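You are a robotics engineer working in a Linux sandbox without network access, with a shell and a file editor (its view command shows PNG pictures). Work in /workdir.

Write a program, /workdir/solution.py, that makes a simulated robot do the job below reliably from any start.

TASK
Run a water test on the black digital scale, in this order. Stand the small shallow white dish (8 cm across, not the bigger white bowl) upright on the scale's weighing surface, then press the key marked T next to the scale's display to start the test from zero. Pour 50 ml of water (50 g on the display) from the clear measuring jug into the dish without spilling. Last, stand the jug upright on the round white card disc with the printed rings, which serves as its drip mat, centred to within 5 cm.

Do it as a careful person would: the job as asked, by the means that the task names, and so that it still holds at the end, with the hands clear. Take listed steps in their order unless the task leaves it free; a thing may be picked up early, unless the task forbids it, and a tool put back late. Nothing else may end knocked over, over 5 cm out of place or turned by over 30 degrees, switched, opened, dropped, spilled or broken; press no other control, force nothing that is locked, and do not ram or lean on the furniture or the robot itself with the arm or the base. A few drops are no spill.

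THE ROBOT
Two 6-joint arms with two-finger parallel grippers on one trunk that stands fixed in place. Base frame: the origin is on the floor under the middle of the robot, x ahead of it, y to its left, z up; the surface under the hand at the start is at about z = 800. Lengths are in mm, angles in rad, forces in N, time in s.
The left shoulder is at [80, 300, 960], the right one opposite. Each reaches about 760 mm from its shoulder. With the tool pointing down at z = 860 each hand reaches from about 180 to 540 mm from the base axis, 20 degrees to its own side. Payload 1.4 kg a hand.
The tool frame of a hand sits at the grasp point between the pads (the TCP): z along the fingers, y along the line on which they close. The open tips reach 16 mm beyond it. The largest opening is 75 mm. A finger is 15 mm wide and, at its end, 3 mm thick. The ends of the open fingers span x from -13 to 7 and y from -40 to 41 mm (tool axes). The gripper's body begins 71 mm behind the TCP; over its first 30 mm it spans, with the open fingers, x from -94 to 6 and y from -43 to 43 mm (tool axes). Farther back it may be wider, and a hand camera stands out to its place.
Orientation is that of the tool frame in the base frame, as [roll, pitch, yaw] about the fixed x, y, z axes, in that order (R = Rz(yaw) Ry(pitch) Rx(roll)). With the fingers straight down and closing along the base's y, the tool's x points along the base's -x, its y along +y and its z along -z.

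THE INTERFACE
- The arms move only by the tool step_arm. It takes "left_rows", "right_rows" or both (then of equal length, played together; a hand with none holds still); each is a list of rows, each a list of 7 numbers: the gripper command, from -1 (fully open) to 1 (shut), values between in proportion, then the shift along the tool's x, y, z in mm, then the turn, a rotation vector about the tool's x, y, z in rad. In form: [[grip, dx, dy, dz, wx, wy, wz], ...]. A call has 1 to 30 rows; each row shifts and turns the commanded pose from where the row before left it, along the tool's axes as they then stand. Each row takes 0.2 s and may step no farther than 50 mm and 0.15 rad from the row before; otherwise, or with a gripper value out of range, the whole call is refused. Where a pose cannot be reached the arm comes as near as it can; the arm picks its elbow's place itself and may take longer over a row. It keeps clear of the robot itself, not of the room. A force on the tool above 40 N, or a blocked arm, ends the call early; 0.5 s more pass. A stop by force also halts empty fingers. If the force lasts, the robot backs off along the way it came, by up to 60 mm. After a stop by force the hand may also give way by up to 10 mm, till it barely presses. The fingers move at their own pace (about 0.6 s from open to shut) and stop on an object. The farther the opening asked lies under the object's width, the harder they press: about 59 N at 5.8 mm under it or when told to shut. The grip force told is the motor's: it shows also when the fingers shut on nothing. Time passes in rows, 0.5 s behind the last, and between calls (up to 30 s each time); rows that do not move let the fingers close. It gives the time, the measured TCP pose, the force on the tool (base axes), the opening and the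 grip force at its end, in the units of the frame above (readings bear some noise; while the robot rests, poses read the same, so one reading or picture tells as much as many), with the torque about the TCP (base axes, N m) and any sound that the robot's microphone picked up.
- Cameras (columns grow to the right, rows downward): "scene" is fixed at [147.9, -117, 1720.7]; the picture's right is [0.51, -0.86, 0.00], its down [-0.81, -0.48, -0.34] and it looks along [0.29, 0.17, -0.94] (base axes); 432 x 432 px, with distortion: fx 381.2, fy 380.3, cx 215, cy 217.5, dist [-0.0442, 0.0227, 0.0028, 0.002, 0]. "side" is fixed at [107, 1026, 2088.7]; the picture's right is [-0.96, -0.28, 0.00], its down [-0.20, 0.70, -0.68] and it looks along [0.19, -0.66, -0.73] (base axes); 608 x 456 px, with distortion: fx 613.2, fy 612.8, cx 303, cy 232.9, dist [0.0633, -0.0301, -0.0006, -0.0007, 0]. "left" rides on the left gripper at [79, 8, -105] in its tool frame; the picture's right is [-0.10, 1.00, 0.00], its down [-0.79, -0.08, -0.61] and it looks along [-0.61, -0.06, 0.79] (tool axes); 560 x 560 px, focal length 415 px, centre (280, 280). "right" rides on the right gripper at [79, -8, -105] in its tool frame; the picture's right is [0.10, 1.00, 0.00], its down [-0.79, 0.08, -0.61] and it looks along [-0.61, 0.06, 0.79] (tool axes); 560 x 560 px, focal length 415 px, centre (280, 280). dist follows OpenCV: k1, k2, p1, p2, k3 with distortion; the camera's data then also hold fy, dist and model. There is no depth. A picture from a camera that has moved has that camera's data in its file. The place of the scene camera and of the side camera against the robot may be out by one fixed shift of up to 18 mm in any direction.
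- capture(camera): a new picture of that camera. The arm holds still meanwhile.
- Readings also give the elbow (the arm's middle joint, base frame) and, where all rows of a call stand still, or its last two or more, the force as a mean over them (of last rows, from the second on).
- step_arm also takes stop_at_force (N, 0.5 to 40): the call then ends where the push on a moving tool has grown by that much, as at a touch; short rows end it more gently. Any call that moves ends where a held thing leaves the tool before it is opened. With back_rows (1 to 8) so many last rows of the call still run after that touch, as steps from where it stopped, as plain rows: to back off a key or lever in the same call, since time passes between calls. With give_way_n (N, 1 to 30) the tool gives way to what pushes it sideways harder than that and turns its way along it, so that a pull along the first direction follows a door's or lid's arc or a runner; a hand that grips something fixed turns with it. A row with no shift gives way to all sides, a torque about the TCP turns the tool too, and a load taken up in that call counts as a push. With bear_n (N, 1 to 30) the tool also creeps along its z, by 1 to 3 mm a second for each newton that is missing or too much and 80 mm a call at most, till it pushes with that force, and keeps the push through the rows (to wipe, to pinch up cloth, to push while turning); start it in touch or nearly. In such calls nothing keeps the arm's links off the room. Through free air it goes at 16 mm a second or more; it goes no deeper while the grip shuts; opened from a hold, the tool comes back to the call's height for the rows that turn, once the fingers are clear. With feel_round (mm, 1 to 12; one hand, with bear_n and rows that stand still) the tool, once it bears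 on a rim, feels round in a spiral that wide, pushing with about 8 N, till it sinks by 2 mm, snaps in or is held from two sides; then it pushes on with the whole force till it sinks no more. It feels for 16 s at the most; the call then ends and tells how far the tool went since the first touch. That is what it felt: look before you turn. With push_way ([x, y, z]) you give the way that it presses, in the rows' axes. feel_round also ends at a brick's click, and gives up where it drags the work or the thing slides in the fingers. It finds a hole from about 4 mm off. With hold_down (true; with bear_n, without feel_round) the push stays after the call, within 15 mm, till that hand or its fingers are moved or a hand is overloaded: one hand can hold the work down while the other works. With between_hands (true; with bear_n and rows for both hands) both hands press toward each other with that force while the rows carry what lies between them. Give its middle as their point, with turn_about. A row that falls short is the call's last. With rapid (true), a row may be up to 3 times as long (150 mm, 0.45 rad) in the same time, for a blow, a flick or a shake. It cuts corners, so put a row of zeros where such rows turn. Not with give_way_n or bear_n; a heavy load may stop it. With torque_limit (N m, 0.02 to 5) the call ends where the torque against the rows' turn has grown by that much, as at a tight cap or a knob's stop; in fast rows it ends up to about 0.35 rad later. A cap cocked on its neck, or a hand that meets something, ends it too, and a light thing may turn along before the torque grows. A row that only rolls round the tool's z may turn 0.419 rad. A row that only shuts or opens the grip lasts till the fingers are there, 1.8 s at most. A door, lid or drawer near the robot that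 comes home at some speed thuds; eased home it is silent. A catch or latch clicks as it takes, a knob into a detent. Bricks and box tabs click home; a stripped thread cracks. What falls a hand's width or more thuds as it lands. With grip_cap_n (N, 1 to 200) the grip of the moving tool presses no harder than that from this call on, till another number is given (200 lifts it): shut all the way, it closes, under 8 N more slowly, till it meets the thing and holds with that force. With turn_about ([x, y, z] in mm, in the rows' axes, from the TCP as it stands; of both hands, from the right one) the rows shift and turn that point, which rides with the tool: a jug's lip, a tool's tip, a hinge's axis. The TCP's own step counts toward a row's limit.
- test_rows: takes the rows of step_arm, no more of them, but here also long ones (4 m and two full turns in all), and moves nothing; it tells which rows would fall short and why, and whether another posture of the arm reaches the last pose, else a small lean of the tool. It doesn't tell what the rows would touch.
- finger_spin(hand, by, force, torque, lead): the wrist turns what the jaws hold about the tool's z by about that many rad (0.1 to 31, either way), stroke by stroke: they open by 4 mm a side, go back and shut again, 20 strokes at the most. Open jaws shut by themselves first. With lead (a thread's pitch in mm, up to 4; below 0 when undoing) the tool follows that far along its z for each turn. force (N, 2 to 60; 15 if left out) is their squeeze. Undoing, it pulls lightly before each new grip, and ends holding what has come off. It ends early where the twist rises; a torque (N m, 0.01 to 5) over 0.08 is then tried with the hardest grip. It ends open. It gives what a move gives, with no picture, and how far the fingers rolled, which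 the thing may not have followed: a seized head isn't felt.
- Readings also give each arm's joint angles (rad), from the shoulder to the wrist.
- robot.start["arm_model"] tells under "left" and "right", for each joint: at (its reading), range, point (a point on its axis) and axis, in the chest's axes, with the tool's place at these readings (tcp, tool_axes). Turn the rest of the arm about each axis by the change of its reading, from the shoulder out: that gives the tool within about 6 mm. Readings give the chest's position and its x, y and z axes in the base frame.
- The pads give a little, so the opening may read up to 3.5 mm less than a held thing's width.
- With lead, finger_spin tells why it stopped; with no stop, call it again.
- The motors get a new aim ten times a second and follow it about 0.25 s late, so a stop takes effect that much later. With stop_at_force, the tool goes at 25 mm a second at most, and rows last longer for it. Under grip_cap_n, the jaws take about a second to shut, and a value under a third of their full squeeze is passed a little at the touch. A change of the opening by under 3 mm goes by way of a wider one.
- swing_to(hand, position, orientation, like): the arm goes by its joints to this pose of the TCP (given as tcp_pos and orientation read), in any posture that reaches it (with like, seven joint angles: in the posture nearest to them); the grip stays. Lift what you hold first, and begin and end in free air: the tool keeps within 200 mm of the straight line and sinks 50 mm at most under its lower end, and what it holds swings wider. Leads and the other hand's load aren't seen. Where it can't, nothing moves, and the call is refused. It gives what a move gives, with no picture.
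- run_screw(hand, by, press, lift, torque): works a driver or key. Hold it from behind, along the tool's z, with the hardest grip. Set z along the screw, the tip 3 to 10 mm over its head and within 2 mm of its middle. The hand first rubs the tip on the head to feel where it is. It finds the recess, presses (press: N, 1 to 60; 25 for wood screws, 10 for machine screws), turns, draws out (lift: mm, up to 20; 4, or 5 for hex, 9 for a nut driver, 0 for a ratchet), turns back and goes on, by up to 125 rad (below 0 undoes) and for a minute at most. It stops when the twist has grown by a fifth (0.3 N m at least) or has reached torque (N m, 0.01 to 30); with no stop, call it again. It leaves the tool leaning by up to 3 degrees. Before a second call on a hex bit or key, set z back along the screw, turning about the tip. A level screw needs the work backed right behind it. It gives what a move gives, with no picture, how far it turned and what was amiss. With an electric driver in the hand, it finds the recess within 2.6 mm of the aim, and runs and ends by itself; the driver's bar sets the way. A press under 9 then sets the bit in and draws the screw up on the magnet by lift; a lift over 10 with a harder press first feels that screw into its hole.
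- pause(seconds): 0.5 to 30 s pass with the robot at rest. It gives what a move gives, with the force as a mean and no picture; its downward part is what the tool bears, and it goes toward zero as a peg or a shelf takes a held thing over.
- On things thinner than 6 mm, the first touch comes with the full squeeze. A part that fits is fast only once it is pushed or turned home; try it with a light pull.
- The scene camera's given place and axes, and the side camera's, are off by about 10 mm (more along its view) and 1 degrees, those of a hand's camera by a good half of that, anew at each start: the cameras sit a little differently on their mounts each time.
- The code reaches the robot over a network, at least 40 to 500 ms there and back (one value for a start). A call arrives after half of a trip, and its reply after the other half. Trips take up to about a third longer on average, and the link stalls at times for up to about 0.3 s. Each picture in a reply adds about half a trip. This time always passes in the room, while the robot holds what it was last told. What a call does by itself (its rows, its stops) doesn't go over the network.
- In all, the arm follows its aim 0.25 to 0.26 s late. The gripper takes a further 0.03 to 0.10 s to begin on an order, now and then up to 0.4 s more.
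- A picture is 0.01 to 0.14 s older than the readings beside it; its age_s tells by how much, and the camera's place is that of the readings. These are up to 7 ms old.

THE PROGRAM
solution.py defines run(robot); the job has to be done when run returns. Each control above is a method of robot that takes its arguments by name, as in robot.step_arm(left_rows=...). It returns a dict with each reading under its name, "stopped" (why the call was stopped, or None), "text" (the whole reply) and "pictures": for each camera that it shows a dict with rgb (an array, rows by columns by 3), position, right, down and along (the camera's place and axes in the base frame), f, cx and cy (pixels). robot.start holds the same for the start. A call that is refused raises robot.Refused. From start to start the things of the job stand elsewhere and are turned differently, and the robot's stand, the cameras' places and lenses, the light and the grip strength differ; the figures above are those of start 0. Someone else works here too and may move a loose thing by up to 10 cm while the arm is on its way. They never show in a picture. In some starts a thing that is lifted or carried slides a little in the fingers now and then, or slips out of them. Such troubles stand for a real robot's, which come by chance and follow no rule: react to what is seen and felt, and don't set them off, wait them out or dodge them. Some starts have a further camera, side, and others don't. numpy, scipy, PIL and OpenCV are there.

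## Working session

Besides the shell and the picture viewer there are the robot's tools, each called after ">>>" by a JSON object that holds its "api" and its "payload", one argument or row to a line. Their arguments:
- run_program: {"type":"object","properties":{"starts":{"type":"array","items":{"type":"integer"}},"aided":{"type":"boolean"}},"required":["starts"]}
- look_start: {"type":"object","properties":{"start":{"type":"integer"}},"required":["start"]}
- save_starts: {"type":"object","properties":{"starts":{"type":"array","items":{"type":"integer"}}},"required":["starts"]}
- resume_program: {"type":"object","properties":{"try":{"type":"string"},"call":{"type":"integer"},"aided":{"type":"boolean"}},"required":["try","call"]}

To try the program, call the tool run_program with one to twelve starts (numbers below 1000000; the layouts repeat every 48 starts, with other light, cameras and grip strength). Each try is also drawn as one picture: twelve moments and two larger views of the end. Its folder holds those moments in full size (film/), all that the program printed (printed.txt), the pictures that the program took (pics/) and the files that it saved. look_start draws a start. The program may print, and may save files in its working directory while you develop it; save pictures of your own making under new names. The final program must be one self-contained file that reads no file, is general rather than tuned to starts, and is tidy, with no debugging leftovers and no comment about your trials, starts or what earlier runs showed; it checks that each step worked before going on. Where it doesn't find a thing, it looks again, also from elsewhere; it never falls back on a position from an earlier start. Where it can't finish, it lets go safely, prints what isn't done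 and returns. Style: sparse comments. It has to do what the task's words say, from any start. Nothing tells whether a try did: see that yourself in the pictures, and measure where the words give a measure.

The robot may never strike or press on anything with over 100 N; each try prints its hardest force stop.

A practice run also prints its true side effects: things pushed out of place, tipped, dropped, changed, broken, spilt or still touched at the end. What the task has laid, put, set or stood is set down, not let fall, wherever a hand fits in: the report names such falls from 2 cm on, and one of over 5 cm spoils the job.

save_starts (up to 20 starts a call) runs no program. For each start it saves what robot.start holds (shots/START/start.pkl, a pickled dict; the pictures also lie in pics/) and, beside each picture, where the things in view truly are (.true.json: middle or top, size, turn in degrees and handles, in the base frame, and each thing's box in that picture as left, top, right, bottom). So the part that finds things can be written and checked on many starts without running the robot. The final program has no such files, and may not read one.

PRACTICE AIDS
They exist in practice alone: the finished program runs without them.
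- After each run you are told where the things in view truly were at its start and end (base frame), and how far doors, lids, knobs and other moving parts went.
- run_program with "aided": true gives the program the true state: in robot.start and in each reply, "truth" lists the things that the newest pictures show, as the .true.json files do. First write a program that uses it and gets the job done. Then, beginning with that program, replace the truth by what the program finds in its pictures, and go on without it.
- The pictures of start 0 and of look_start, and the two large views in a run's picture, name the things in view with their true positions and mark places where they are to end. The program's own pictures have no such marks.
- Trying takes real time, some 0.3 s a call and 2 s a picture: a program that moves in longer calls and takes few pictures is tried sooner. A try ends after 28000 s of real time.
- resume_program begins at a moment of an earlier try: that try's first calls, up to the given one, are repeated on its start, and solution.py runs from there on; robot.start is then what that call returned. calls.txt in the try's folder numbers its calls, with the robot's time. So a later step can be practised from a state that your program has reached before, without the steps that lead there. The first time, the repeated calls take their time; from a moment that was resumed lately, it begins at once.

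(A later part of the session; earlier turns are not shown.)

```bash
cd /workdir; sed -n 420,880p dev/sol.py
```

```text
    def project(self, points):
        return self.lens(apply(inv(self.camera), points))

    def colours(self, points):
        """Colours at points in the room, and whether the picture shows them."""
        pixels = self.project(points)
        return sample(self.rgb, pixels), sample(self.free, pixels) > 0

    def slope(self, mix, blur):
        """Gradient of a mix of the log colours, squashed so that any clear edge is near 1."""
        if (mix, blur) not in self.slopes:
            image = np.log(cv2.GaussianBlur(self.rgb, (0, 0), blur) + 12) @ np.float32(mix)
            slope = np.dstack(np.gradient(image)[::-1]) * np.float32(2.5 * blur)
            self.slopes[mix, blur] = slope / (norm(slope, axis=-1, keepdims=True) + np.float32(0.08))
        return self.slopes[mix, blur]


def wooden(colours):
    red, green, blue = np.moveaxis(colours, -1, 0)
    return (red > 1.22 * blue) & (red > green) & (green > blue) & (red > 50)


def bare_wood(view, points):
    """Which points of a sheet show the bench's own colour in this view."""
    colours, shown = view.colours(points)
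    if view.arm:
        shown &= norm(points - origin(view.camera), axis=-1) < 700
    typical = shown & wooden(colours)
    if not typical.any():
        return typical
    logs = np.log(cv2.GaussianBlur(colours, (0, 0), 0.7) + 8)
    red, green, blue = np.moveaxis(logs - np.median(logs[typical], axis=0), -1, 0)
    return shown & (np.abs(red - blue - 0.04) < 0.22) & (np.abs(red + blue - 2 * green) < 0.12) & (red > -0.8)


def fingertip_pixels(views):
    """Where the tips of the open fingers show; they are what stays dark in all the pictures."""
    image = np.percentile([view.rgb.mean(-1) for view in views], 75, axis=0)
    dark = (image < 0.55 * np.median(image[:180])).astype(np.uint8)
    labels = cv2.connectedComponents(cv2.morphologyEx(dark, cv2.MORPH_OPEN, np.ones((3, 3), np.uint8))[:330])[1]
    tips = []
    for pad in apply(inv(nominal_mount(views[0].arm.hand)), FINGERTIPS * [1, 1.1, -0.6]):
        column, row = views[0].lens(pad).astype(int)
        window = labels[row - 15:row + 15, column - 25:column + 25]
        rows, columns = np.nonzero(labels == np.bincount(window[window > 0], minlength=1).argmax())
        tips.append((columns[rows < rows.min() + 6].mean(), rows.min()))
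    return np.array(tips)


class Calibration:
    """Finds the joint offsets and camera mounts that make the bench's grain agree in all views."""

    AREA = sheet(shift(550, 0, TABLE), 320, 520, 1.0)
    SPREAD = np.tile([0.5, 0.3, 0.4, 2.5, 2.5, 2.5, 4, 4, 8, 0.4, 0.4, 0.4, 1.5, 1.5, 1.5], 2)

    def __init__(self, arms):
        self.arms, self.values = arms, np.zeros(30)
        self.views, self.features, self.links, self.tips = [], [], [], {}

    def add(self, view):
        colours, shown = view.colours(self.AREA)
        near = norm(self.AREA - origin(view.camera), axis=-1) < 620
        mask = cv2.erode((shown & near & wooden(colours)).astype(np.uint8), np.ones((11, 11), np.uint8))
        grain = np.log(colours.mean(-1) + 5)
        grain = np.clip(128 + 900 * (grain - cv2.GaussianBlur(grain, (0, 0), 8)), 0, 255)
        keys, codes = cv2.SIFT_create(contrastThreshold=0.008).detectAndCompute(grain.astype(np.uint8), mask)
        if len(keys) < 30:
            return
        points = sample(self.AREA, np.array([key.pt for key in keys]))
        rays = apply(inv(view.camera), points)
        rays /= rays[:, 2:]
        for index, (other_points, other_rays, other_codes) in enumerate(self.features):
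            pairs = np.array([(m.queryIdx, m.trainIdx) for m, second in
                              cv2.BFMatcher().knnMatch(codes, other_codes, k=2)
                              if m.distance < 0.8 * second.distance], int).reshape(-1, 2)
            pairs = pairs[norm(points[pairs[:, 0]] - other_points[pairs[:, 1]], axis=1) < 110]
            if len(pairs) < 14:
                continue
            agree = cv2.findHomography(points[pairs[:, 0], :2], other_points[pairs[:, 1], :2], cv2.RANSAC, 1.2)[1]
            pairs = pairs[np.flatnonzero(agree)]
            if len(pairs) >= 14:
                pairs = pairs[np.linspace(0, len(pairs) - 1, min(len(pairs), 30)).astype(int)]
                self.links += [(len(self.views), index, *rays[a], *other_rays[b]) for a, b in pairs]
        self.views.append(view)
        self.features.append((points, rays, codes))

    def fit(self):
        """Updates the arms; returns the typical disagreement that is left, in pixels."""
        links = np.array(self.links)
        ends = [(links[:, 0].astype(int), links[:, 2:5]), (links[:, 1].astype(int), links[:, 5:8])]
        joints = np.array([view.joints for view in self.views])
        is_left = np.array([view.arm.hand == "left" for view in self.views])[:, None, None]

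        def geometries(values):
            return [true_geometry(hand, part) for hand, part in zip(SIDE, values.reshape(2, -1))]

        def misses(values):
            cameras = np.where(is_left, *(forward(shoulder, joints + offset) @ mount
                                          for shoulder, offset, mount in geometries(values)))
            result = []
            for (a, ray), (b, other_ray) in (ends, ends[::-1]):
                way = np.einsum("nij,nj->ni", cameras[a, :3, :3], ray)
                point = origin(cameras[a]) + way * ((TABLE - cameras[a, 2, 3]) / way[:, 2])[:, None]
                local = np.einsum("nji,nj->ni", cameras[b, :3, :3], point - origin(cameras[b]))
                result.append((local[:, :2] / local[:, 2:] - other_ray[:, :2]) * self.views[0].focal)
            return np.vstack(result)

        def residuals(values, weight):
            tips = [self.views[0].lens(apply(inv(mount), FINGERTIPS)) - self.tips[hand]
                    for hand, (_, _, mount) in zip(SIDE, geometries(values))]
            return np.r_[(misses(values) * weight).ravel(), 2 * np.arcsinh(np.ravel(tips) / 2), values / self.SPREAD]

        for reach in (30, 10, 3, 1.5, 1.5):
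            weight = 0.2 / np.hypot(1, norm(misses(self.values), axis=1, keepdims=True) / reach)
            self.values = least_squares(residuals, self.values, args=(weight,), x_scale=self.SPREAD, max_nfev=4).x
        for hand, part in zip(SIDE, self.values.reshape(2, -1)):
            self.arms[hand].adopt(part)
        return np.median(norm(misses(self.values), axis=1))


# ---------------------------------------------------------------- things
# An edge is three points: one on it, one further along it, and one on the side that is higher
# in the thing's colour mix.

PALE = (-0.7, 0.0, 1.0)
BRIGHT = (0.5, 0.5, 0.0)
GREEN = (-6.0, 9.0, -2.5)
DIGITS = (  # 0 to 9 in the display's typeface, as 22 rows of 16 bits
    "000003c00ff01ff83c383c3c381c781c781e781e781e781e781e781e781c381c381c3c3c1e780ff007e00000",
    "0000000007c00fc03fc039c021c001c001c001c001c001c001c001c001c001c001c001c003fc3ffe3ffe0000",
    "000007c01ff83ffc3c3c381c001c001c003c007c00f801f003e007c00f001e003c003c007ffc7ffe7ffc0000",
    "000003801ff03ff83c7c783c003c003c003c00f803e003e003f8003c001c001e781e783c3e7c3ff80ff00000",
    "0000000000f801f801f803f803f807380e380e381c38383838387078707e7fff7fff00380038003800380000",
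    "00001fc03ffc3ff83c0038003800380039e03ff83ffc3c3c001e001e001e001e301e783c3c7c1ff80ff00000",
    "000003800ff01ff83e3c3c183800780078007bf07ff87e7c783c781e781e781e381e3c3c1e7c1ff807f00000",
    "00007fc07ffc7ffc003c003c0038007000f000e001e001c003c003800780078007000f000f000f000f000000",
    "000003801ff03ff83c3c783c781c383c383c1ff80ff01ff03c3c781c781e781e781e781e3c3c3ff80ff00000",
    "000007c01ff03ff83c78783c781c781c781c781e783e3efe1ffe0f9c001c001c003c38383ef81ff00fe00000",
)
GLYPHS = [cv2.resize(np.float32(bits), (48, 66)) for bits in
          np.unpackbits(np.frombuffer(bytes.fromhex("".join(DIGITS)), np.uint8)).reshape(10, 22, 16)]


def polyline(points, inside):
    points = np.asarray(points, float)
    middles = (points[1:] + points[:-1]) / 2
    return np.stack([middles, points[1:], middles + inside(middles)], 1)


def ring(radius, z, sign=1, count=36):
    return polyline(circle(radius, z, np.linspace(0, 360, count + 1)), lambda p: p * [-0.05 * sign, -0.05 * sign, 0])


def rectangle(x, half_x, half_y, z, sign, counts):
    edges = []
    for side in (1, -1):
        edges.append(polyline(np.linspace((side * half_x, -0.9 * half_y, z), (side * half_x, 0.9 * half_y, z),
                                          counts[0] + 1), lambda p: np.array([-side * sign, 0, 0])))
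        edges.append(polyline(np.linspace((-0.9 * half_x, side * half_y, z), (0.9 * half_x, side * half_y, z),
                                          counts[1] + 1), lambda p: np.array([0, -side * sign, 0])))
    return np.vstack(edges) + [x, 0, 0]


def flanks(low, high, radii, eye, count, widen=1.0):
    """The two outline edges of a cone, widened along y, as seen from `eye` (one a pose)."""
    low, high, stretch = np.array(low, float), np.array(high, float), np.array([1, widen, 1])
    length = norm(high - low)
    axis, sight = (high - low) / length, eye / stretch - low
    along = (sight @ axis)[:, None]
    distance = norm(sight - along * axis, axis=-1, keepdims=True) + 1e-6
    toward = (sight - along * axis) / distance
    cosine = np.clip((radii[0] + (radii[1] - radii[0]) * along / length) / distance, -1, 1)
    edges = []
    for side in (1, -1):
        out = cosine * toward + side * np.sqrt(1 - cosine ** 2) * np.cross(axis, toward)
        points = np.linspace(low + out * radii[0], high + out * radii[1], count + 1, axis=1)
        middles = (points[:, 1:] + points[:, :-1]) / 2
        edges.append(np.stack([middles, points[:, 1:], middles - out[:, None]], 2))
    return np.concatenate(edges, 1) * stretch


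class Thing:
    """Something with a known outline. Its pose has the origin under its middle."""

    mix, turns = PALE, [0]
    name = height = radius = foot = least = None  # least: the score that counts as seen

    def __init__(self):
        self.pose = None

    def edges(self, eye, detailed):
        raise NotImplementedError

    def outline(self, local):
        return norm(local[..., :2], axis=-1) - self.radius

    def distance(self, points):
        local = apply(inv(self.pose), points)
        return prism(self.outline(local), local[..., 2] - self.height)

    def hull(self):
        angles = np.arange(0, 360, 30)
        return np.vstack([circle(self.foot, 0, angles), circle(self.radius, self.height, angles)])

    def bottom(self, pose):
        return apply(pose, self.hull())[:, Z].min()

    def evidence(self, view, poses, blur_mm, detailed):
        """Summed edge response and the number of edge points in sight, for each pose."""
        camera = view.camera
        edges = self.edges(apply(inv(poses), origin(camera)), detailed)
        local = apply(inv(camera) @ poses, edges.reshape(*edges.shape[:-3], -1, 3))
        point, ahead, inside = np.moveaxis(view.lens(local).reshape(len(poses), -1, 3, 2), 2, 0)
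        normal = (ahead - point)[..., ::-1] * [1, -1]
        normal *= (np.sign(np.sum(normal * (inside - point), -1)) / (norm(normal, axis=-1) + 1e-9))[..., None]
        pixels = blur_mm * view.focal[0] / np.median(norm(local[:, 0], axis=-1))
        slope = view.slope(self.mix, 2 ** (np.clip(round(2 * np.log2(pixels)), 0, 7) / 2))
        shown = sample(view.free, point) > 0
        return np.sum(np.sum(sample(slope, point) * normal, -1) * shown, -1), shown.sum(-1), point.shape[1]

    def score(self, views, poses, blur_mm, detailed=True):
        total, shown, count = np.zeros(len(poses)), np.zeros(len(poses)), 1
        for view in views:
            pixels = view.project(apply(poses, (0, 0, self.height / 2)))
            near = np.flatnonzero(np.all(np.abs(pixels - view.centre) < view.centre + 80, -1))
            for part in np.array_split(near, len(near) // 1500 + 1) if len(near) else []:
                response, seen, count = self.evidence(view, poses[part], blur_mm, detailed)
                total[part] += response
                shown[part] += seen
        return total / np.maximum(shown, 0.7 * count)

    def refine(self, views, pose, moves, stages=((4, 4), (2, 2), (1, 1), (1, 0.3))):
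        """Climbs the score; `moves(size)` gives the small motions that are allowed."""
        for blur_mm, size in stages:
            for _ in range(10):
                poses = pose @ moves(size)
                scores = self.score(views, poses, blur_mm)
                pose = poses[np.argmax(scores)]
                if np.argmax(scores) == 0:
                    break
        return pose, (scores.max() + self.score(views, pose[None], 2.5, False)[0]) / 2

    def fit(self, views, pose, pivot, spread):
        """Like refine, for a thing that may also lean about `pivot`: samples ever closer to the best."""
        random, mean, cover = np.random.default_rng(0), np.zeros(6), np.eye(6)
        for blur_mm in (4, 4, 3, 3, 2, 2, 2, 1.4, 1.4, 1, 1, 1):
            steps = random.multivariate_normal(mean, cover, 240)
            poses = pose @ shift(*pivot) @ twist(steps * spread) @ shift(*-pivot)
            scores = self.score(views, poses, blur_mm)
            best = np.argsort(0.004 * np.sum(steps ** 2, 1) - scores)[:36]
            mean, cover = steps[best].mean(0), 0.7 * np.cov(steps[best].T) + 0.3 * cover
        return poses[best[0]], scores[best[0]]

    def slides(self, size):
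        x, y, yaw = grid(*[(0, -size, size)] * 2, (0, -size, size) if len(self.turns) > 1 else (0,))
        return shift(x, y) @ turn(Z, 0.8 * yaw)

    def orient(self, views, pose):
        return pose

    def doubt(self, views, pose):
        return 0.0

    def search(self, views, centre, reach, resting):
        """The best match within `reach` (x, y) of `centre`, and its score."""
        poses = resting(self, *grid(*(np.arange(-r, r + 1, 8) + c for r, c in zip(reach, centre)), self.turns))
        scores, found = self.score(views, poses, 5, False), []
        for _ in range(4):
            pose = poses[np.argmax(scores)]
            scores[norm(origin(poses) - origin(pose), axis=-1) < 25] = -1
            pose, score = self.refine(views, self.orient(views, pose), self.slides)
            if tilt_of(pose) > 1:
                pose = self.fit(views, pose, np.array([0, 0, self.height / 2]), np.array([6, 6, 2, 4, 4, 3]))[0]
                pose, score = self.refine(views, self.orient(views, pose), self.slides)
            found.append((pose, score - self.doubt(views, pose)))
        return max(found, key=lambda match: match[1])


class Hub(Thing):
    """The disc's yellow middle, as it shows where the disc is taken for the dish's rim."""

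    height = 29.0
    RING = ring(14, height, -1, 30)

    def edges(self, eye, detailed):
        return self.RING


class Dish(Thing):
    name, height, radius, foot, least = "dish", 30.0, 42.0, 26.0, 0.56
    weight, weight_at, opening, squeeze, berth = 0.85, (0, 0, 12), 30.0, 20.0, 12.0
    play = (2, 5, 5, 6, 2, 1)
    RIM = ring(radius, height - 1, count=48)
    WALL = 76  # degrees of slope at the rim

    def edges(self, eye, detailed):
        return self.RIM

    def doubt(self, views, pose):
        return max(Hub().score(views, pose[None], 2.5)[0] - 0.25, 0)


class Disc(Thing):
    name, height, radius, foot, least = "disc", 2.0, 46.5, 46.5, 0.5
    RINGS = np.vstack([ring(radius, height), ring(15.5, height, -1, 30)])

    def edges(self, eye, detailed):
        return self.RINGS

    def glimpse(self, view):
        """Pose and score of the best match of the printed rings, which show even through the jug."""
        points = sheet(self.pose @ shift(z=self.height), 150, 150, 1.0)
        colours, shown = view.colours(points)
        blueness = cv2.GaussianBlur(np.log(colours + 12) @ np.float32([-1, 0, 1]), (0, 0), 1)
        blueness -= cv2.GaussianBlur(blueness, (0, 0), 4)
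        radii = norm(sheet(shift(), 32, 32, 1.0), axis=-1)
        rings = np.float32(np.interp(radii, [10, 11.5, 14, 16.5, 25.5, 27.3, 29.5], [-5, -8, -9, 0, 0, 2, 0]))
        rings -= cv2.GaussianBlur(rings, (0, 0), 4)
        matches = cv2.matchTemplate(blueness / (np.abs(blueness) + 0.03), rings, cv2.TM_CCOEFF_NORMED)
        _, score, _, (column, row) = cv2.minMaxLoc(matches * shown[32:-31, 32:-31])
        return shift(*points[row:row + 64, column:column + 64].mean((0, 1))[:2], TABLE), score


class Block(Thing):
    HALF = None

    def outline(self, local):
        return prism(*np.moveaxis(np.abs(local[..., :2]) - self.HALF, -1, 0))


class Box(Block):
    """A kraft gift box: it has nearly the bench's colour, so only its outline gives it away."""

    height, least, mix, turns = 31.0, 0.57, GREEN, np.arange(0, 90, 10)
    HALF = np.array([45.0, 45.0])
    LID = rectangle(0, 41, 41, height, 1, (6, 6))

    def edges(self, eye, detailed):
        return self.LID


class Scale(Block):
    """The display is on the -x side."""

    name, height, least, mix, turns = "scale", 18.0, 0.58, BRIGHT, np.arange(0, 360, 10)
    HALF = np.array([110.0, 84.0])
    PAN, KEY, DISPLAY = np.array([18.0, 0, 18]), np.array([-86.0, -55, 21]), np.array([-85.0, 0, 18])
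    WINDOW = rectangle(DISPLAY[0], 12.25, 30.25, height, 1, (10, 6))
    BODY = np.vstack([WINDOW[::2], rectangle(0, *HALF, 12, -1, (5, 6))])

    def edges(self, eye, detailed):
        return self.WINDOW if detailed else self.BODY

    def hull(self):
        return self.BODY[:, 0]

    def read(self, view, pose):
        """The grams on the display, or None."""
        green = view.colours(sheet(pose @ shift(*self.DISPLAY), 12, 30, 0.25))[0][..., 1] + 1
        ink = 1 - green / cv2.GaussianBlur(cv2.dilate(green, np.ones((25, 25))), (0, 0), 6)
        ink = np.pad(ink[4:-4, 4:-4], 12)
        matches = np.array([cv2.matchTemplate(ink, glyph, cv2.TM_CCOEFF_NORMED)[8:20].max(0) for glyph in GLYPHS])
        for count in (3, 2, 1):
            columns = np.round(65 + 47.6 * (np.arange(count) - (count - 1) / 2)).astype(int)
            scores = np.array([matches[:, column - 6:column + 7].max(1) for column in columns])
            if scores.max(1).min() > 0.78:
                return int("".join(map(str, scores.argmax(1))))
        return None


class Jug(Thing):
    """The handle is on the +x side and the spout on the -x side."""

    name, height, radius, foot, least, mix = "jug", 145.5, 59.5, 50.5, 0.38, (-0.9, 0.0, 1.0)
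    weight, weight_at, opening, squeeze, berth = 6.0, (0, 0, 40), 36.0, 200.0, 20.0
    play = (3, 3, 5, 3, 2.5, 1.5)
    HANDLE = 95.0
    LIP = np.array([-72.0, 0, 145])

    def edges(self, eye, detailed):
        angles = np.arange(0, 361, 6 if detailed else 15)
        spout = detailed * 12.5 * np.exp(-((angles - 180) / 17.0) ** 2)
        rim = polyline(circle(self.radius + spout, self.height, angles), lambda p: p * [-0.002, -0.002, -0.03])
        foot = polyline(circle(self.foot, 3.5, np.linspace(-70, 70, 13 if detailed else 7)),
                        lambda p: p * [-0.02, -0.02, 0])
        parts = [np.broadcast_to(rim, (len(eye), *rim.shape)),
                 apply(turn(Z, heading(eye)), foot.reshape(-1, 3)).reshape(len(eye), -1, 3, 3),
                 flanks((0, 0, 5), (0, 0, 140), (self.foot, self.radius), eye, 16 if detailed else 8)]
        if detailed:
            parts += [flanks((self.HANDLE, 0, 40), (self.HANDLE, 0, 122), (6.5, 6.5), eye, 10, 1.62),
                      flanks((62, 0, 134), (86, 0, 133), (6.5, 6.5), eye, 5, 1.62)]
        return np.concatenate(parts, 1)

    def outline(self, local):
        along = local[..., 0] - np.clip(local[..., 0], -self.radius, self.HANDLE - 5)
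        return np.minimum(super().outline(local), np.hypot(along, local[..., 1]) - 12)

    def hull(self):
        return np.vstack([super().hull(), self.LIP, (self.HANDLE + 7, 0, 35), (self.HANDLE + 7, 0, 138)])

    def slides(self, size):
        x, y, yaw = grid(*[(0, -size, size)] * 3)
        return shift(x, y) @ turn(Z, 0.8 * yaw)

    def orient(self, views, pose):
        poses = pose @ self.slides(2.5)[::3]
        pose = poses[np.argmax(self.score(views, poses, 2.5, False))]
        poses = pose @ turn(Z, np.arange(0, 360, 2.5))
        return poses[np.argmax(self.score(views, poses, 2.5))]



# ---------------------------------------------------------------- bench

class Bench:
    """Where there is bare wood, and how far a point is from whatever stands about."""

    STEP = 4.0
    WHOLE = (550, 0), (320, 520)  # middle and reach of a search
    AREA = sheet(shift(550, 0, TABLE), 400, 640, STEP)

    def __init__(self, things):
        self.things = self.obstacles = things
        self.bare = np.zeros(self.AREA.shape[:2], bool)
        self.front = self.clutter = None

    def map(self, views):
        for view in views:
            self.bare |= bare_wood(view, self.AREA)
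        middle = np.abs(self.AREA[0, :, Y]) < 350
        self.front = self.AREA[self.bare[:, middle].mean(1) > 0.6, 0, X].min()
        for thing in self.things:
            self.bare |= thing.outline(apply(inv(thing.pose), self.AREA)) < 20 + 0.25 * thing.height
        taken = np.uint8(~self.bare & (self.AREA[..., X] > self.front + 20))
        taken = cv2.morphologyEx(taken, cv2.MORPH_OPEN, np.ones((3, 3), np.uint8))
        inside, outside = (cv2.distanceTransform(mask, cv2.DIST_L2, 5) for mask in (taken, 1 - taken))
        self.clutter = (outside - inside) * self.STEP
        self.obstacles = self.things
        for box in (Box() for _ in range(4)):
            box.pose, score = box.search(views, *self.WHOLE, self.vacant)
            if score < box.least:
                break
            self.obstacles += (box,)

    def vacant(self, thing, x, y, yaw):
        """Those of the places where a thing that the map does not show could stand."""
        places = origin(shift(x, y, TABLE))
        room = np.min([other.outline(apply(inv(other.pose), places)) for other in self.things], axis=0)
        free = (room > thing.HALF[0] - 12) & (self.distance(places) > 0) & (x > self.front + 40)
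        return shift(x[free], y[free], TABLE) @ turn(Z, yaw[free])

    def distance(self, points, skip=()):
        """Unknown things are taken to be low, except far out to the left, where tall ones stand."""
        beside = sample(self.clutter, (self.AREA[0, 0, 1::-1] - points[..., 1::-1]) / self.STEP)
        above = points[..., Z] - TABLE
        nearest = np.minimum(prism(beside, above - 55), prism(np.maximum(beside, 390 - points[..., Y]), above - 280))
        for thing in self.obstacles:
            if thing not in skip:
                nearest = np.minimum(nearest, thing.distance(points))
        return nearest
```

```bash
cd /workdir; sed -n 880,1190p dev/sol.py
```

```text
        return nearest


# ---------------------------------------------------------------- looking, moving, gripping

PARK = np.array([0, -45, 108, 78, 0, 0.0])
SURVEY = [(300, 290, 1060, 0, 78, 0), (330, 250, 1070, -35, 70, -85), (380, 270, 1060, -5, 62, -25),
          (470, 230, 1060, -25, 55, 10), (400, 150, 1050, -55, 62, -20), (430, 150, 1050, 0, 62, 100),
          (330, 170, 1060, -25, 72, 65)]  # x, y, z, azimuth, down, roll of the left hand
ARMS_APART = 150.0


def best(scores, what):
    if np.max(scores, initial=-np.inf) == -np.inf:
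        raise Failure("there is no room to " + what)
    return np.argmax(scores)


def merit(room, clearance, least=5.0):
    """Rates ways by their room to the joint limits and their clearance."""
    return np.where((room > 1) & (clearance > least), np.minimum(room, 10) + np.minimum(clearance, 30) / 3, -np.inf)


class Worker:
    """The skills that the job is built from."""

    def __init__(self, robot):
        self.robot = robot
        self.arms = {hand: Arm(robot, hand) for hand in SIDE}
        self.left, self.right = self.arms.values()
        self.things = self.scale, self.dish, self.disc, self.jug = Scale(), Dish(), Disc(), Jug()
        self.bench = Bench(self.things)

    def other(self, arm):
        return self.right if arm is self.left else self.left

    def nearest(self, thing):
        return self.left if origin(thing.pose)[Y] > 0 else self.right

    def apart(self, arm, points):
        other = self.other(arm)
        taken = other.skeleton(np.array([other.aim, *other.planned])).reshape(-1, 3)
        return cKDTree(taken).query(points)[0].min(-1)

    def clearance(self, arm, poses, skip=(), opening=None):
        centres, radii = arm.spheres(poses, opening)
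        gaps = np.minimum(self.bench.distance(centres, skip), centres[..., Z] - TABLE + 8) - radii
        return np.minimum(gaps.min(-1), self.apart(arm, arm.skeleton(poses)) - ARMS_APART)

    def route(self, arm, goal):
        """The lowest way for the empty hand that keeps clear, and the clearance that it lacks."""
        routes = [arm.sweep(arm.aim, goal)]
        for height in (950, 1000, 1040, 1080):
            stops = [arm.raised(pose, max(height, pose[2, 3])) for pose in (arm.aim, goal)]
            routes.append(arm.sweep(arm.aim, *stops, goal))
        routes.append(arm.sweep(arm.aim, stops[0], forward(arm.shoulder, PARK), stops[1], goal))
        ends = self.clearance(arm, np.array([arm.aim, goal]))
        lacks = []
        for route in routes:
            away = norm(origin(route)[:, None] - origin(np.array([arm.aim, goal])), axis=-1)
            needed = np.minimum((ends - 3 + 0.15 * away).min(1), 35)
            lacks.append(max(np.max(needed - self.clearance(arm, route)), 0))
        return routes[np.argmin(lacks)], min(lacks)

    def travel(self, arm, goal):
        arm.follow(self.route(arm, goal)[0])

    def travel_to_best(self, arm, goals, rating, what):
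        """Goes to the goal that rates best once the way there is counted in."""
        routes = {}
        while (choice := best(rating, what)) not in routes:
            routes[choice], lack = self.route(arm, goals[choice])
            rating[choice] -= lack / 5
        arm.follow(routes[choice])

    def park(self, arm):
        arm.opening = FULL_GAP
        if np.abs(arm.solve(arm.aim) - PARK).max() > 3:
            self.travel(arm, forward(arm.shoulder, PARK))

    def resting(self, thing, x, y, yaw):
        """How a thing rests at a place: on the bench, on the scale, or leaning on the scale's edge."""
        place = shift(x, y, TABLE)
        if thing not in (self.dish, self.jug):
            return place @ turn(Z, yaw)
        local = apply(inv(self.scale.pose), origin(place))[..., :2]
        out = local - np.clip(local, -Scale.HALF, Scale.HALF)
        gap, away = norm(out, axis=-1), turn(Z, facing(self.scale.pose) + heading(out))
        lean = np.degrees(np.arctan2(Scale.height, gap + thing.foot)) * (gap > 0) * (gap < thing.foot - 6)
        leaning = away @ shift(thing.foot) @ turn(Y, lean) @ shift(-thing.foot) @ inv(away)
        return place @ shift(z=Scale.height * (gap == 0)) @ leaning @ turn(Z, yaw)

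    def survey(self, calibrate=False):
        """Looks the whole bench over with all cameras and finds the things that are not held."""
        views, arms = [], [arm for arm in self.arms.values() if not arm.held]
        for arm in arms if not calibrate else ():
            self.park(arm)
        for arm in arms:
            side = SIDE[arm.hand]
            for x, y, z, azimuth, down, roll in SURVEY:
                pose = shift(x, y * side, z) @ pointing(azimuth * side, down, roll * side)
                if self.apart(arm, arm.skeleton(pose)) > ARMS_APART:
                    arm.follow(arm.sweep(arm.aim, pose))
                    views.append(arm.look())
            arm.follow(arm.sweep(arm.aim, forward(arm.shoulder, PARK)))
        if calibrate:
            calibration = Calibration(self.arms)
            for view in views:
                calibration.add(view)
            for hand, arm in self.arms.items():
                calibration.tips[hand] = fingertip_pixels([view for view in views if view.arm is arm])
            calibration.fit()
        overview = View(self.robot.capture(camera="scene")["pictures"]["scene"])
        for thing in self.things:
            if not any(arm.held is thing for arm in self.arms.values()):
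                self.find(thing, views, overview)
            for view in views:
                view.slopes.clear()
        self.bench.map(views + [overview])

    def find(self, thing, views, overview):
        hint, hint_score = thing.search([overview], *Bench.WHOLE, self.resting)
        pose, score = thing.search(views, origin(hint), (56, 56), self.resting)
        if score < thing.least:
            pose, score = thing.search(views, *Bench.WHOLE, self.resting)
        if thing.pose is None or max(score, hint_score) >= thing.least:
            thing.pose = hint if score < min(thing.least, hint_score) else pose

    def viewpoints(self, arm, points, distance, skip):
        """Free hand poses whose camera takes in the points, with their ratings."""
        target = (points.min(0) + points.max(0)) / 2
        azimuth, down, roll, stretch, row = grid(range(-75, 76, 15), range(35, 90, 10), range(-105, 106, 35),
                                                 (0.85, 1, 1.2, 1.5, 1.9, 2.4), (0.25, 0.38))
        poses = pointing(heading(target - arm.shoulder) + azimuth, down, roll)
        rays = np.column_stack([0 * row, -row, 1 + 0 * row]) * (distance * stretch)[:, None]
        poses[:, :3, 3] = target - apply(poses @ arm.mount, rays[:, None])[:, 0]
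        free = finger_mask(arm.mount, FULL_GAP, arm.view.lens, arm.view.free.shape)
        free = cv2.erode(free, np.ones((31, 31), np.uint8), borderValue=0)
        shown = sample(free, arm.view.lens(apply(inv(poses @ arm.mount), points))).mean(-1)
        keep = (arm.room(poses) > 2) & (shown > 0.6)
        poses, shown, stretch = poses[keep], shown[keep], stretch[keep]
        eyes = origin(poses @ arm.mount)
        sight = np.linspace(eyes, target, 10, axis=1)[:, 1:-2]
        hidden = np.minimum(self.bench.distance(sight, skip).min(1), self.apart(arm, sight) - 60) < 20
        elevation = np.degrees(np.arcsin((eyes - target)[:, Z] / norm(eyes - target, axis=1)))
        rating = (merit(arm.room(poses), self.clearance(arm, poses), 20) / 10 + 12 * shown - 3 * stretch - 4 * hidden
                  - np.abs(elevation - 52) / 12 - np.abs(arm.solve(poses) - arm.joints).max(1) / 150)
        return poses, rating

    def inspect(self, arm, thing, count):
        """Pictures of a thing from `count` sides, taken from above the height of the jug."""
        points, views = apply(thing.pose, thing.hull()), []
        arm.opening = FULL_GAP
        for _ in range(count):
            poses, rating = self.viewpoints(arm, points, 270 + 0.6 * thing.height, [thing])
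            lowest = np.min(arm.spheres(poses)[0][..., Z], axis=1)
            rating -= np.clip(TABLE + self.jug.height + 30 - lowest, 0, None) / 8
            for view in views:
                rating += np.minimum(norm(origin(poses @ arm.mount) - origin(view.camera), axis=1), 220) / 50
            self.travel_to_best(arm, poses, rating, "look at the " + thing.name)
            views.append(arm.look())
        return views

    def spot(self, thing, views, reach=128):
        """Updates a thing's pose if the pictures show it near where it was."""
        pose, score = thing.search(views, origin(thing.pose), (reach, reach), self.resting)
        if score >= thing.least:
            thing.pose = pose
        return score >= thing.least

    def locate(self, arm, thing, count=1):
        """Finds a thing afresh from close by; if it is not near, anywhere on the bench."""
        surveyed = False
        for _ in range(5):
            last, views = origin(thing.pose), self.inspect(arm, thing, count)
            if self.spot(thing, views):
                if norm(origin(thing.pose) - last) < 40:
                    return views
            elif count < 3:
                count = 3
            elif surveyed:
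                break
            else:
                self.survey()
                surveyed = True
        raise Failure(f"the {thing.name} cannot be found")

    def confirm(self, arm, thing, expected, tolerance):
        """Checks from where the hand is that a thing has stayed; returns its pose as seen."""
        pose, score = thing.refine([arm.look(rest=0)], expected, thing.slides)
        if score < thing.least - 0.1 or norm(origin(pose) - origin(expected)) > tolerance:
            raise Failure(f"the {thing.name} is not where it was")
        return pose

    def approach(self, grip):
        """Tool poses in the thing's frame: two places to look from, then the grip."""
        if np.all(grip[..., 2, 2] < -0.5):
            return [grip @ shift(z=-125), grip @ shift(z=-55), grip]
        back = -np.sign(grip[Y, Z])
        return [shift(y=70 * back, z=100) @ grip @ turn(Y, 25), shift(y=45 * back) @ grip, grip]

    def rate_grip(self, arm, thing, poses, grips):
        tools = np.stack([poses @ stage for stage in (*self.approach(grips), shift(z=22) @ grips)])
        skip = [thing, self.disc] + [self.scale] * bool(np.all(poses[..., Z, 3] > TABLE + Scale.height - 2))
        return merit(arm.room(tools).min(0), self.clearance(arm, tools, skip, thing.opening).min(0))

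    def grasp(self, arm, thing, grip, watcher):
        """Closes in by stages, and backs out if the watcher's camera misses the thing at any of them."""
        far, near, _ = self.approach(grip)
        arm.opening = thing.opening
        self.travel(arm, thing.pose @ far)
        if watcher is not arm:
            arm.planned = [thing.pose @ near, thing.pose @ grip]
            self.inspect(watcher, thing, 1)
            arm.planned = []
        way_back, seen = [], thing.pose
        try:
            for stage in (far, between(far, near, 0.5), near, between(near, grip, 0.5), grip):
                if way_back:
                    arm.line(thing.pose @ stage, pace=12)
                way_back.insert(0, arm.aim)
                if watcher is not arm:
                    seen = self.confirm(watcher, thing, seen, 16 if stage is far else 12)
                elif stage is not grip:
                    thing.pose = self.confirm(arm, thing, thing.pose, 16)
        except Failure:
            arm.line(*way_back, pace=15)
            raise
        arm.settle()
        arm.held, arm.grip, arm.taken_from, arm.lifted = thing, grip, thing.pose, False
        arm.weight_at = apply(inv(grip), thing.weight_at)
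        arm.set_opening(0, 7, grip_cap_n=thing.squeeze)
        self.check_grip(arm)
        if watcher is not arm:
            self.park(watcher)

    def check_grip(self, arm):
        if not 1.5 < arm.gap < 20:
            raise Failure(f"the {arm.held.name} is not in the hand")

    def measure_grip(self, arm, view):
        """Finds how the held thing truly hangs in the hand."""
        thing = arm.held
        pose, score = thing.fit([view], arm.pose @ inv(arm.grip), origin(arm.grip), np.array(thing.play))
        if score > thing.least - 0.1:
            arm.grip = inv(pose) @ arm.pose

    def waypoint(self, thing, pose):
        """How a thing hangs on its way to or from a pose: the jug upright, and drawn back from pouring."""
        if thing is not self.jug:
            return pose
        upright = shift(*origin(pose)[:2], thing.bottom(pose)) @ turn(Z, facing(pose))
        if tilt_of(pose) < 27:
            return upright
        back, aside = grid(range(20, 81, 15), range(-45, 46, 15))
        options = upright @ shift(back, aside, -6)
        room = self.bench.distance(origin(options) * [1, 1, 0] + [0, 0, TABLE], [thing, self.disc]) - thing.foot
        return options[np.argmax(np.minimum(room, thing.berth) - np.hypot(back, aside) / 6)]

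    def lowest_way(self, arm, ends):
        """The raised ends and the bow of a low way for the held thing: clear, and over bare wood if it can be."""
        thing, ways = arm.held, []
        skip = [thing, self.disc]
        for height, bow in grid(TABLE + np.array([20, 32, 44, 60, 80, 110, 175]), range(-120, 121, 30)).T:
            stops = [shift(z=max(height - thing.bottom(end), 0)) @ end for end in ends]
            poses = bowed(*stops, bow, 15)
            hull, tools = apply(poses, thing.hull()), poses @ arm.grip
            clearance = min(self.bench.distance(hull, skip).min(), self.clearance(arm, tools, [thing]).min())
            below = apply(poses, circle(thing.foot, 0)) * [1, 1, 0] + [0, 0, TABLE]
            uneven = (self.bench.distance(below, skip) < 8) | (below[..., X] < self.bench.front + 25)
            lack, rise = max(thing.berth - clearance, 0), height - TABLE
            cost = (lack ** 2 / 4 + lack + 100 * max(1 - arm.room(tools).min(), 0)
                    + 4 * uneven.any(1).sum() + rise ** 2 / 70 + abs(bow) / 7)
            ways.append((cost, *stops, bow))
        return min(ways, key=lambda way: way[0])[1:]

    def carry(self, arm, goal, land=False):
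        """Takes up the held thing's weight and brings it to a pose; in one call, if it sags much on the way."""
        thing, start = arm.held, arm.aim @ inv(arm.grip)
        first, last, bow = self.lowest_way(arm, [self.waypoint(thing, pose) for pose in (start, goal)])
        loading = np.linspace(arm.weight, thing.weight, 5 if arm.weight < thing.weight else 1)[1:]
        unloading = np.linspace(thing.weight, 0, 5 if land else 1)[1:]
        legs = (start, first, 0, 7), (first, last, bow, 13), (last, goal, 0, 7)
        for haste in np.arange(1, 2.8, 0.1):
            way = np.concatenate([bowed(*leg, pace * haste, 2.8 * haste) for *leg, pace in legs]) @ arm.grip
            if len(loading) + len(way) + len(unloading) <= ROWS or arm.sag(way, thing, arm.grip).max() < SAFE_SAG:
                break
        arm.lifted = True
        arm.follow([arm.aim] * len(loading) + list(way) + [way[-1]] * len(unloading),
                   np.r_[loading, [thing.weight] * len(way), unloading])
        self.check_grip(arm)

    def set_down(self, arm, spot):
        self.carry(arm, shift(z=-2) @ spot, land=True)
        self.release(arm)

    def release(self, arm):
        """Opens the hand and backs away. It goes along with a thing that settles from a lean."""
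        thing, frame = arm.held, arm.aim @ inv(arm.grip)
        far, near, grip = self.approach(arm.grip)
        thing.pose = self.resting(thing, *origin(frame)[:2], facing(frame))
        settling = origin(thing.pose @ grip) - origin(arm.aim)
        frame = shift(*settling * (0 < settling[Z] < 15)) @ frame
        arm.held, arm.weight, arm.opening = None, 0.0, thing.opening
        arm.follow([between(arm.aim, frame @ grip, share) for share in (0, 0.3, 0.7, 1, 1)], grip_cap_n=200)
        arm.follow(np.concatenate([straight([arm.aim, frame @ near], 10), straight([frame @ near, frame @ far], 25)]))


# ---------------------------------------------------------------- the job

TARGET = 50  # g
```

```bash
cd /workdir; sed -n 1190,1540p dev/sol.py
```

```text
TARGET = 50  # g
HANDLE_GRIPS = {hand: shift(Jug.HANDLE, 3 * side, 84) @ pointing(-90 * side, 14) for hand, side in SIDE.items()}
TILTS = np.array([0, 15, 30, 42, 52, 62])
GRAMS_A_DEGREE = 20
STEPS = {"prepare": "finding the things", "place_dish": "standing the dish on the scale", "tare": "pressing T",
         "pour": "pouring 50 g", "stand_jug": "standing the jug on its mat", "review": "the final check"}


def pouring_pose(spot, azimuth, tilt):
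    """Jug pose with the spout toward `azimuth`; the lip is over `spot` from 40 degrees of tilt on."""
    pose = turn(Z, np.asarray(azimuth) + 180) @ shift(55 * np.clip(1 - tilt / 40, 0, 1)) @ turn(Y, -tilt)
    pose = shift(*np.moveaxis(spot, -1, 0)) @ pose @ shift(*-Jug.LIP)
    pose[..., 2, 3] += spot[..., 2] + 13 - apply(pose, (-Jug.foot, 0, 0))[..., 2]
    return pose


def draining_time(head, grams):
    """Seconds till so many grams have run out. `head` grams stand above the lip, which acts as a weir."""
    return 63 * (max(head - grams, 0.01) ** -0.5 - max(head, 1) ** -0.5) if grams > 0 else 0.0


class Job(Worker):
    def __init__(self, robot):
        super().__init__(robot)
        self.display = self.watcher = self.pourer = self.dish_goal = None
        self.grams, self.dry_tilt, self.cycles = 0, 40, []
        self.steps = list(STEPS)

    def prepare(self):
        for arm in self.arms.values():
            if arm is self.left and arm.joints[0] > 5:
                arm.line(shift(y=arm.shoulder[Y] - arm.aim[Y, 3]) @ arm.aim)
            arm.line(*[arm.raised(arm.aim, z) for z in np.linspace(arm.aim[2, 3], 1040, 7)[1:]])
            arm.follow(arm.sweep(arm.aim, forward(arm.shoulder, PARK)))
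        self.survey(calibrate=True)

    # dish

    def plan_pour(self, arm, centre):
        """Rating, lip position and spout direction for pouring into a dish standing at `centre`."""
        across, short = grid(np.arange(30, 61, 2.5), range(0, 17, 4))
        azimuth, grip = heading(centre - arm.shoulder) - SIDE[arm.hand] * across, HANDLE_GRIPS[arm.hand]
        spots = centre + apply(turn(Z, azimuth), (1, 0, 0)) * (9 - short[:, None])
        tools = np.stack([pouring_pose(spots, azimuth, tilt) @ grip for tilt in TILTS[2:]])
        strain = np.maximum(arm.sag(tools[1], self.jug, grip) - SAFE_SAG, 0)
        rating = 1.5 * np.minimum(arm.room(tools).min(0), 7) - short / 2 - strain + across / 30
        return max(zip(rating, spots, azimuth), key=lambda plan: plan[0])

    def plan_dish(self):
        """The arm that is to pour, and a place as near the pan's middle as it can pour."""
        spots = apply(self.scale.pose @ shift(*Scale.PAN), grid(*[range(-18, 19, 6)] * 2, [0]).T)
        middle = apply(self.scale.pose, Scale.PAN)

        def rating(plan):
            arm, spot = plan
            return self.plan_pour(arm, spot)[0] - norm(spot - middle) / 5 + 12 * (arm is self.nearest(self.disc))

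        return max(itertools.product(self.arms.values(), spots), key=rating)

    def dish_in_place(self):
        """On the pan, and within the pouring arm's reach while that is needed."""
        dish = origin(self.dish.pose)
        on_pan = np.abs(apply(inv(self.scale.pose), dish) - Scale.PAN).max() < 40
        return on_pan and (self.grams > 0 or self.pourer is not None and norm(dish - self.dish_goal) < 15)

    def dish_landing(self):
        """Dish pose at its goal, leaning back on its foot no more than the arm's reach demands."""
        arm, spot = self.left, self.dish_goal
        yaw, lean = grid(range(-15, 16, 15), range(0, 33, 2))
        poses = shift(*spot) @ turn(Z, heading(spot - arm.shoulder) + yaw)
        poses = poses @ shift(-Dish.foot) @ turn(Y, -lean) @ shift(Dish.foot)
        return poses[np.argmax(10 * np.minimum(arm.room(shift(z=22) @ poses @ arm.grip), 2) - lean - np.abs(yaw) / 15)]

    def place_dish(self):
        arm = self.left
        self.park(self.right)
        for _ in range(3):
            self.locate(arm, self.dish)
            if self.dish_in_place():
                return
            dish = origin(self.dish.pose)
            down, yaw = grid(range(Dish.WALL, 45, -6), range(-60, 61, 15))
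            grips = shift(-38, 0, 25) @ pointing(0, down, 90)
            poses = self.dish.pose @ turn(Z, heading(dish - arm.shoulder) + yaw - facing(self.dish.pose))
            choice = best(self.rate_grip(arm, self.dish, poses, grips) + down / 2 - np.abs(yaw) / 20, "take the dish")
            self.dish.pose = poses[choice]
            self.pourer, self.dish_goal = self.plan_dish()
            self.grasp(arm, self.dish, grips[choice], arm)
            arm.grip = grips[0]  # the pads turn the dish until its wall lies flat between them
            self.carry(arm, shift(z=18) @ self.dish_landing())
            arm.settle(2, 2)
            self.measure_grip(arm, arm.look())
            self.set_down(arm, self.dish_landing())
        raise Failure("the dish does not stay on the pan")

    # display

    def watch(self, arm, *others):
        """Points a hand's camera at the display, the dish and any other points."""
        self.watcher, arm.opening = arm, FULL_GAP
        window = apply(self.scale.pose, Scale.WINDOW[::4, 0])
        points = np.vstack([window, apply(self.dish.pose, Dish.RIM[::8, 0]), *others])
        poses, rating = self.viewpoints(arm, points, 330 if others else 260, self.things)
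        sight = origin(poses @ arm.mount) - window.mean(0)
        rating += np.minimum(sight[:, Z] / norm(sight, axis=1) ** 2 * 4000, 10)
        pixels = arm.view.lens(apply(inv(poses @ arm.mount), window))
        rating[np.any((pixels < 20) | (pixels > [540, 200]), (1, 2))] -= 20
        self.travel_to_best(arm, poses, rating, "watch the display")
        view = arm.look()
        self.display, score = self.scale.search([view], origin(self.scale.pose), (16, 16), self.resting)
        if score < self.scale.least:
            self.locate(arm, self.scale, 2)
            raise Failure("the scale is not where it was")
        return view

    def check_dish(self, view):
        if not self.spot(self.dish, [view], 40) or not self.dish_in_place():
            self.steps[:0] = ["place_dish"] if self.grams else ["place_dish", "tare"]
            raise Failure("the dish is no longer where it was put")

    def weigh(self, low=0, high=999):
        for _ in range(4):
            view = self.watcher.look(0)
            self.display = self.scale.refine([view], self.display, self.scale.slides, [(0.7, 0.3)])[0]
            grams = self.scale.read(view, self.display)
            if grams is not None and low <= grams <= high:
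                return grams
        raise Failure("the display cannot be read")

    def weigh_thrice(self):
        return sorted(self.weigh() for _ in range(3))[1]

    def tare(self):
        arm = self.left
        self.watch(arm)
        for depth in (9, 12, 15):
            self.scale.pose = self.display
            key = apply(self.scale.pose, Scale.KEY)
            azimuth, down = grid(heading(key - arm.shoulder) + np.arange(-30, 31, 10), range(70, 35, -8))
            touches = shift(*key) @ pointing(azimuth, down) @ shift(z=-TIP)
            arm.opening = 0
            rating = merit(arm.room(shift(z=60) @ touches), self.clearance(arm, touches, [self.scale]))
            touch = touches[best(rating + down / 8, "reach the T key")]
            self.travel(arm, shift(z=60) @ touch)
            arm.line(shift(z=9) @ touch, pace=12)
            arm.settle()
            for height in range(3, -depth - 1, -3):
                arm.line(shift(z=height) @ touch)
                if "click" in arm.reply["text"]:
                    break
            arm.line(shift(z=60) @ touch, pace=15)
            self.watch(arm)
            if self.weigh_thrice() == 0:
                return
        raise Failure("the display does not go to zero")

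    # jug

    def resting_places(self, arm):
        """Jug poses on free wood from which an arm can take the handle, with their ratings."""
        side, grip = SIDE[arm.hand], HANDLE_GRIPS[arm.hand]
        x, y, yaw = grid(range(400, 681, 20), range(60, 421, 20), range(50, 111, 15))
        spots = shift(x, y * side, TABLE)
        spots = spots @ turn(Z, heading(origin(spots) - arm.shoulder) + yaw * side)
        spots = spots[(x > self.bench.front + 75) & (arm.room(spots @ grip) > 2)]
        gaps = self.bench.distance(apply(spots, self.jug.hull() * [1, 1, 0]), [self.jug]).min(1)
        spots, gaps = spots[gaps > 10], gaps[gaps > 10]
        detour = norm(origin(spots) - origin(self.scale.pose), axis=1)
        return spots, self.rate_grip(arm, self.jug, spots, grip) + np.minimum(gaps, 30) / 5 - detour / 60

    def shift_jug(self, arm, spots, rating):
        """Carries the jug by its rim to the best of the spots, or turns it part of the way."""
        start = self.jug.pose
        rating = rating - norm(origin(spots) - origin(start), axis=1) / 40
        spots, rating = (values[np.argsort(-rating)[:80]] for values in (spots, rating))
        around, side, down = grid([*range(45, 140, 15), *range(-135, -40, 15)], (90, -90), (80, 70, 60, 50))
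        grips = turn(Z, around) @ shift(Jug.radius - 2, 0, 128) @ pointing(side, down)
        taking = self.rate_grip(arm, self.jug, start, grips) + down / 10 - 10 * (down < 60)
        grips, taking = grips[taking > -np.inf], taking[taking > -np.inf]
        best(taking, "take the jug by its rim")
        yaw = facing(start)
        for share in (1, 0.6, 0.3):
            turns = np.add.outer([0, 360, -360], wrap(facing(spots) - yaw)).ravel() * share
            goals = shift(*np.tile(origin(spots), (3, 1)).T) @ turn(Z, yaw + turns)
            total = np.tile(rating, 3)[:, None] + taking - np.abs(turns)[:, None] / 40
            for part in np.linspace(0, 1, 7):
                way = shift(*(origin(start) + (origin(goals) - origin(start)) * part + [0, 0, 25]).T)
                total[arm.room((way @ turn(Z, yaw + turns * part))[:, None] @ grips) < 3] = -np.inf
            total[np.abs(turns) > 178] = -np.inf
            order = np.argsort(-total, axis=None)[:300]
            goal, grip = np.unravel_index(order, total.shape)
            total = total[goal, grip] + self.rate_grip(arm, self.jug, goals[goal], grips[grip])
            if total.max() > -np.inf:
                break
        choice = best(total, "move the jug")
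        self.grasp(arm, self.jug, grips[grip[choice]], self.other(arm))
        self.set_down(arm, goals[goal[choice]])

    def take_jug(self, arm):
        """Takes the jug by its handle, first standing it where that can be done."""
        self.withdraw()
        grip, places = HANDLE_GRIPS[arm.hand], self.resting_places(arm)
        for _ in range(5):
            nearest = self.nearest(self.jug)
            self.park(self.other(nearest))
            self.locate(nearest, self.jug, 2)
            if nearest is arm and self.rate_grip(arm, self.jug, self.jug.pose, grip) > 9:
                return self.grasp(arm, self.jug, grip, self.other(arm))
            self.shift_jug(nearest, *places)
        raise Failure("the jug's handle stays out of reach")

    def pour(self):
        arm, watcher = self.pourer, self.other(self.pourer)

        def tip(*tilts):
            arm.follow([pouring_pose(spot, azimuth, tilt) @ arm.grip for tilt in tilts])

        self.take_jug(arm)
        _, spot, azimuth = self.plan_pour(arm, origin(self.dish.pose))
        poses = [pouring_pose(spot, azimuth, tilt) for tilt in TILTS]
        arm.planned = list(np.array([*straight([self.jug.pose, poses[0]], 60, 20), *poses]) @ arm.grip)
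        self.check_dish(self.watch(watcher, apply(poses[3], self.jug.hull()[12::2])))
        arm.planned = []
        self.carry(arm, shift(z=10) @ pouring_pose(spot, azimuth, 33))
        self.check_dish(watcher.look(0))
        self.measure_grip(arm, watcher.view)
        _, spot, azimuth = self.plan_pour(arm, origin(self.dish.pose))
        arm.line(pouring_pose(spot, azimuth, 39) @ arm.grip, pace=4)
        arm.settle(2, 2)
        self.measure_grip(arm, watcher.look(0))
        try:
            self.grams = self.weigh(0, self.grams + 60)
            for _ in range(3):
                if self.grams < TARGET - 2:
                    self.dose(tip)
                    arm.hold(8)
                    self.grams = self.weigh_thrice()
        finally:
            if arm.weight == self.jug.weight:
                tip(*np.linspace(self.dry_tilt - 3, 36, 5))

    def dose(self, tip):
        """Keeps a steady stream going, since a trickle scatters, and tips the jug back in time."""
        arm, tilt, start = self.pourer, self.dry_tilt, self.grams
        pace = 1.0 if start < 25 else 0.5
        tip(tilt - 2, tilt - 1, tilt)
        while self.grams < start + 2:
            tilt, clock = tilt + pace, arm.reply["clock"]
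            if tilt > TILTS[-1] + 4:
                raise Failure("no water reaches the dish")
            tip(tilt)
            self.cycles.append(arm.reply["clock"] - clock)
            self.grams = self.weigh(start - 2, start + 40)
        period = max(0.6 * (np.median(self.cycles) - 0.7), 0.1)  # s from picture to picture
        lag, needed = 0.7 + period, 1 + int(np.ceil(0.8 / period))
        head, readings = 22 * pace, [self.grams]
        for _ in range(300):
            self.dry_tilt, missing = tilt - 3, TARGET - self.grams
            wait = draining_time(head, missing) - lag
            if wait < period:
                return tip(*[tilt] * round(max(wait, 0) / 0.2), tilt - 3, tilt - 6)
            wanted = min(missing + 16, 40)
            if draining_time(wanted, missing) < lag + 1 + 2 * period:
                wanted = missing + 8
            if len(readings) >= needed and head < wanted - 7 and tilt < TILTS[-1] + 4:
                tilt += (wanted - head) / GRAMS_A_DEGREE
                tip(tilt)
                head, readings = wanted, []
            last, self.grams = self.grams, self.weigh(self.grams - 2, self.grams + 40)
            head, readings = head - (self.grams - last), readings[2 - 2 * needed:] + [self.grams]
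            if len(readings) >= needed:
                rate = max(np.polyfit(period * np.arange(len(readings)), readings, 1)[0], 0)
                head = 10 * rate ** (2 / 3) - (readings[-1] - readings[0]) / 2
        raise Failure("the jug gives no more water")

    def disc_places(self, arm):
        """Jug poses on the disc that can be reached with the handle held, with their ratings."""
        disc, grip = origin(self.disc.pose), HANDLE_GRIPS[arm.hand]
        off, yaw = grid((0, -7, 7, -14, 14, -21, 21, -30), SIDE[arm.hand] * np.arange(40, 151, 10))
        spots = shift(*disc) @ turn(Z, heading(disc - arm.shoulder)) @ shift(off, 0, self.disc.height)
        spots = spots @ turn(Z, yaw) @ shift(-4)
        gaps = self.bench.distance(apply(spots, self.jug.hull()), [self.jug, self.disc]).min(1)
        turns = np.abs(wrap(facing(spots) - facing(self.jug.pose)))
        return spots, self.rate_grip(arm, self.jug, spots, grip) + np.minimum(gaps, 12) - np.abs(off) / 1.2 - turns / 40

    def stand_jug(self):
        arm = self.nearest(self.disc)
        if not arm.held:
            self.take_jug(arm)
        self.park(self.other(arm))
        spots, rating = self.disc_places(arm)
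        self.set_down(arm, spots[best(rating, "stand the jug on the disc")])
        views = self.locate(arm, self.jug, 2)
        if not self.glimpse_disc(views) and not self.glimpse_disc(self.inspect(arm, self.jug, 4)):
            self.survey()
        if norm((apply(self.jug.pose, [(0, 0, 0), (15, 0, 0)]) - origin(self.disc.pose))[:, :2], axis=1).max() > 42:
            raise Failure("the jug is not on the disc")

    def glimpse_disc(self, views):
        pose, score = max(map(self.disc.glimpse, views), key=lambda match: match[1])
        if score > 0.42 and norm(origin(pose) - origin(self.disc.pose)) > 25:
            self.disc.pose = pose
        return score > 0.42

    def review(self):
        self.withdraw()
        self.check_dish(self.watch(self.left))
        self.grams = self.weigh_thrice()

    def let_go(self):
        """Sets down whatever a hand still holds and opens it."""
        for arm in self.arms.values():
            arm.planned = []
        for arm in self.arms.values():
            if not arm.held:
                continue
            if arm.gap < 1.5 or not arm.lifted:
                self.release(arm)
            else:
                self.park(self.other(arm))
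                self.set_down(arm, arm.taken_from)

    def work(self):
        self.let_go()
        while self.steps:
            getattr(self, self.steps[0])()
            self.steps.pop(0)

    def withdraw(self):
        self.let_go()
        for arm in self.arms.values():
            self.park(arm)


def run(robot):
    job = Job(robot)
    for stage, tries in ((job.work, 10), (job.withdraw, 3)):
        for _ in range(tries):
            try:
                stage()
                break
            except (Failure, robot.Refused) as trouble:
                print(trouble)
    if abs(job.grams - TARGET) > 4 and "pour" not in job.steps:
        job.steps.append("pour")
    print(f"the display shows {job.grams} g")
    print("not done: " + ", ".join(STEPS[step] for step in job.steps) if job.steps else "done")
```

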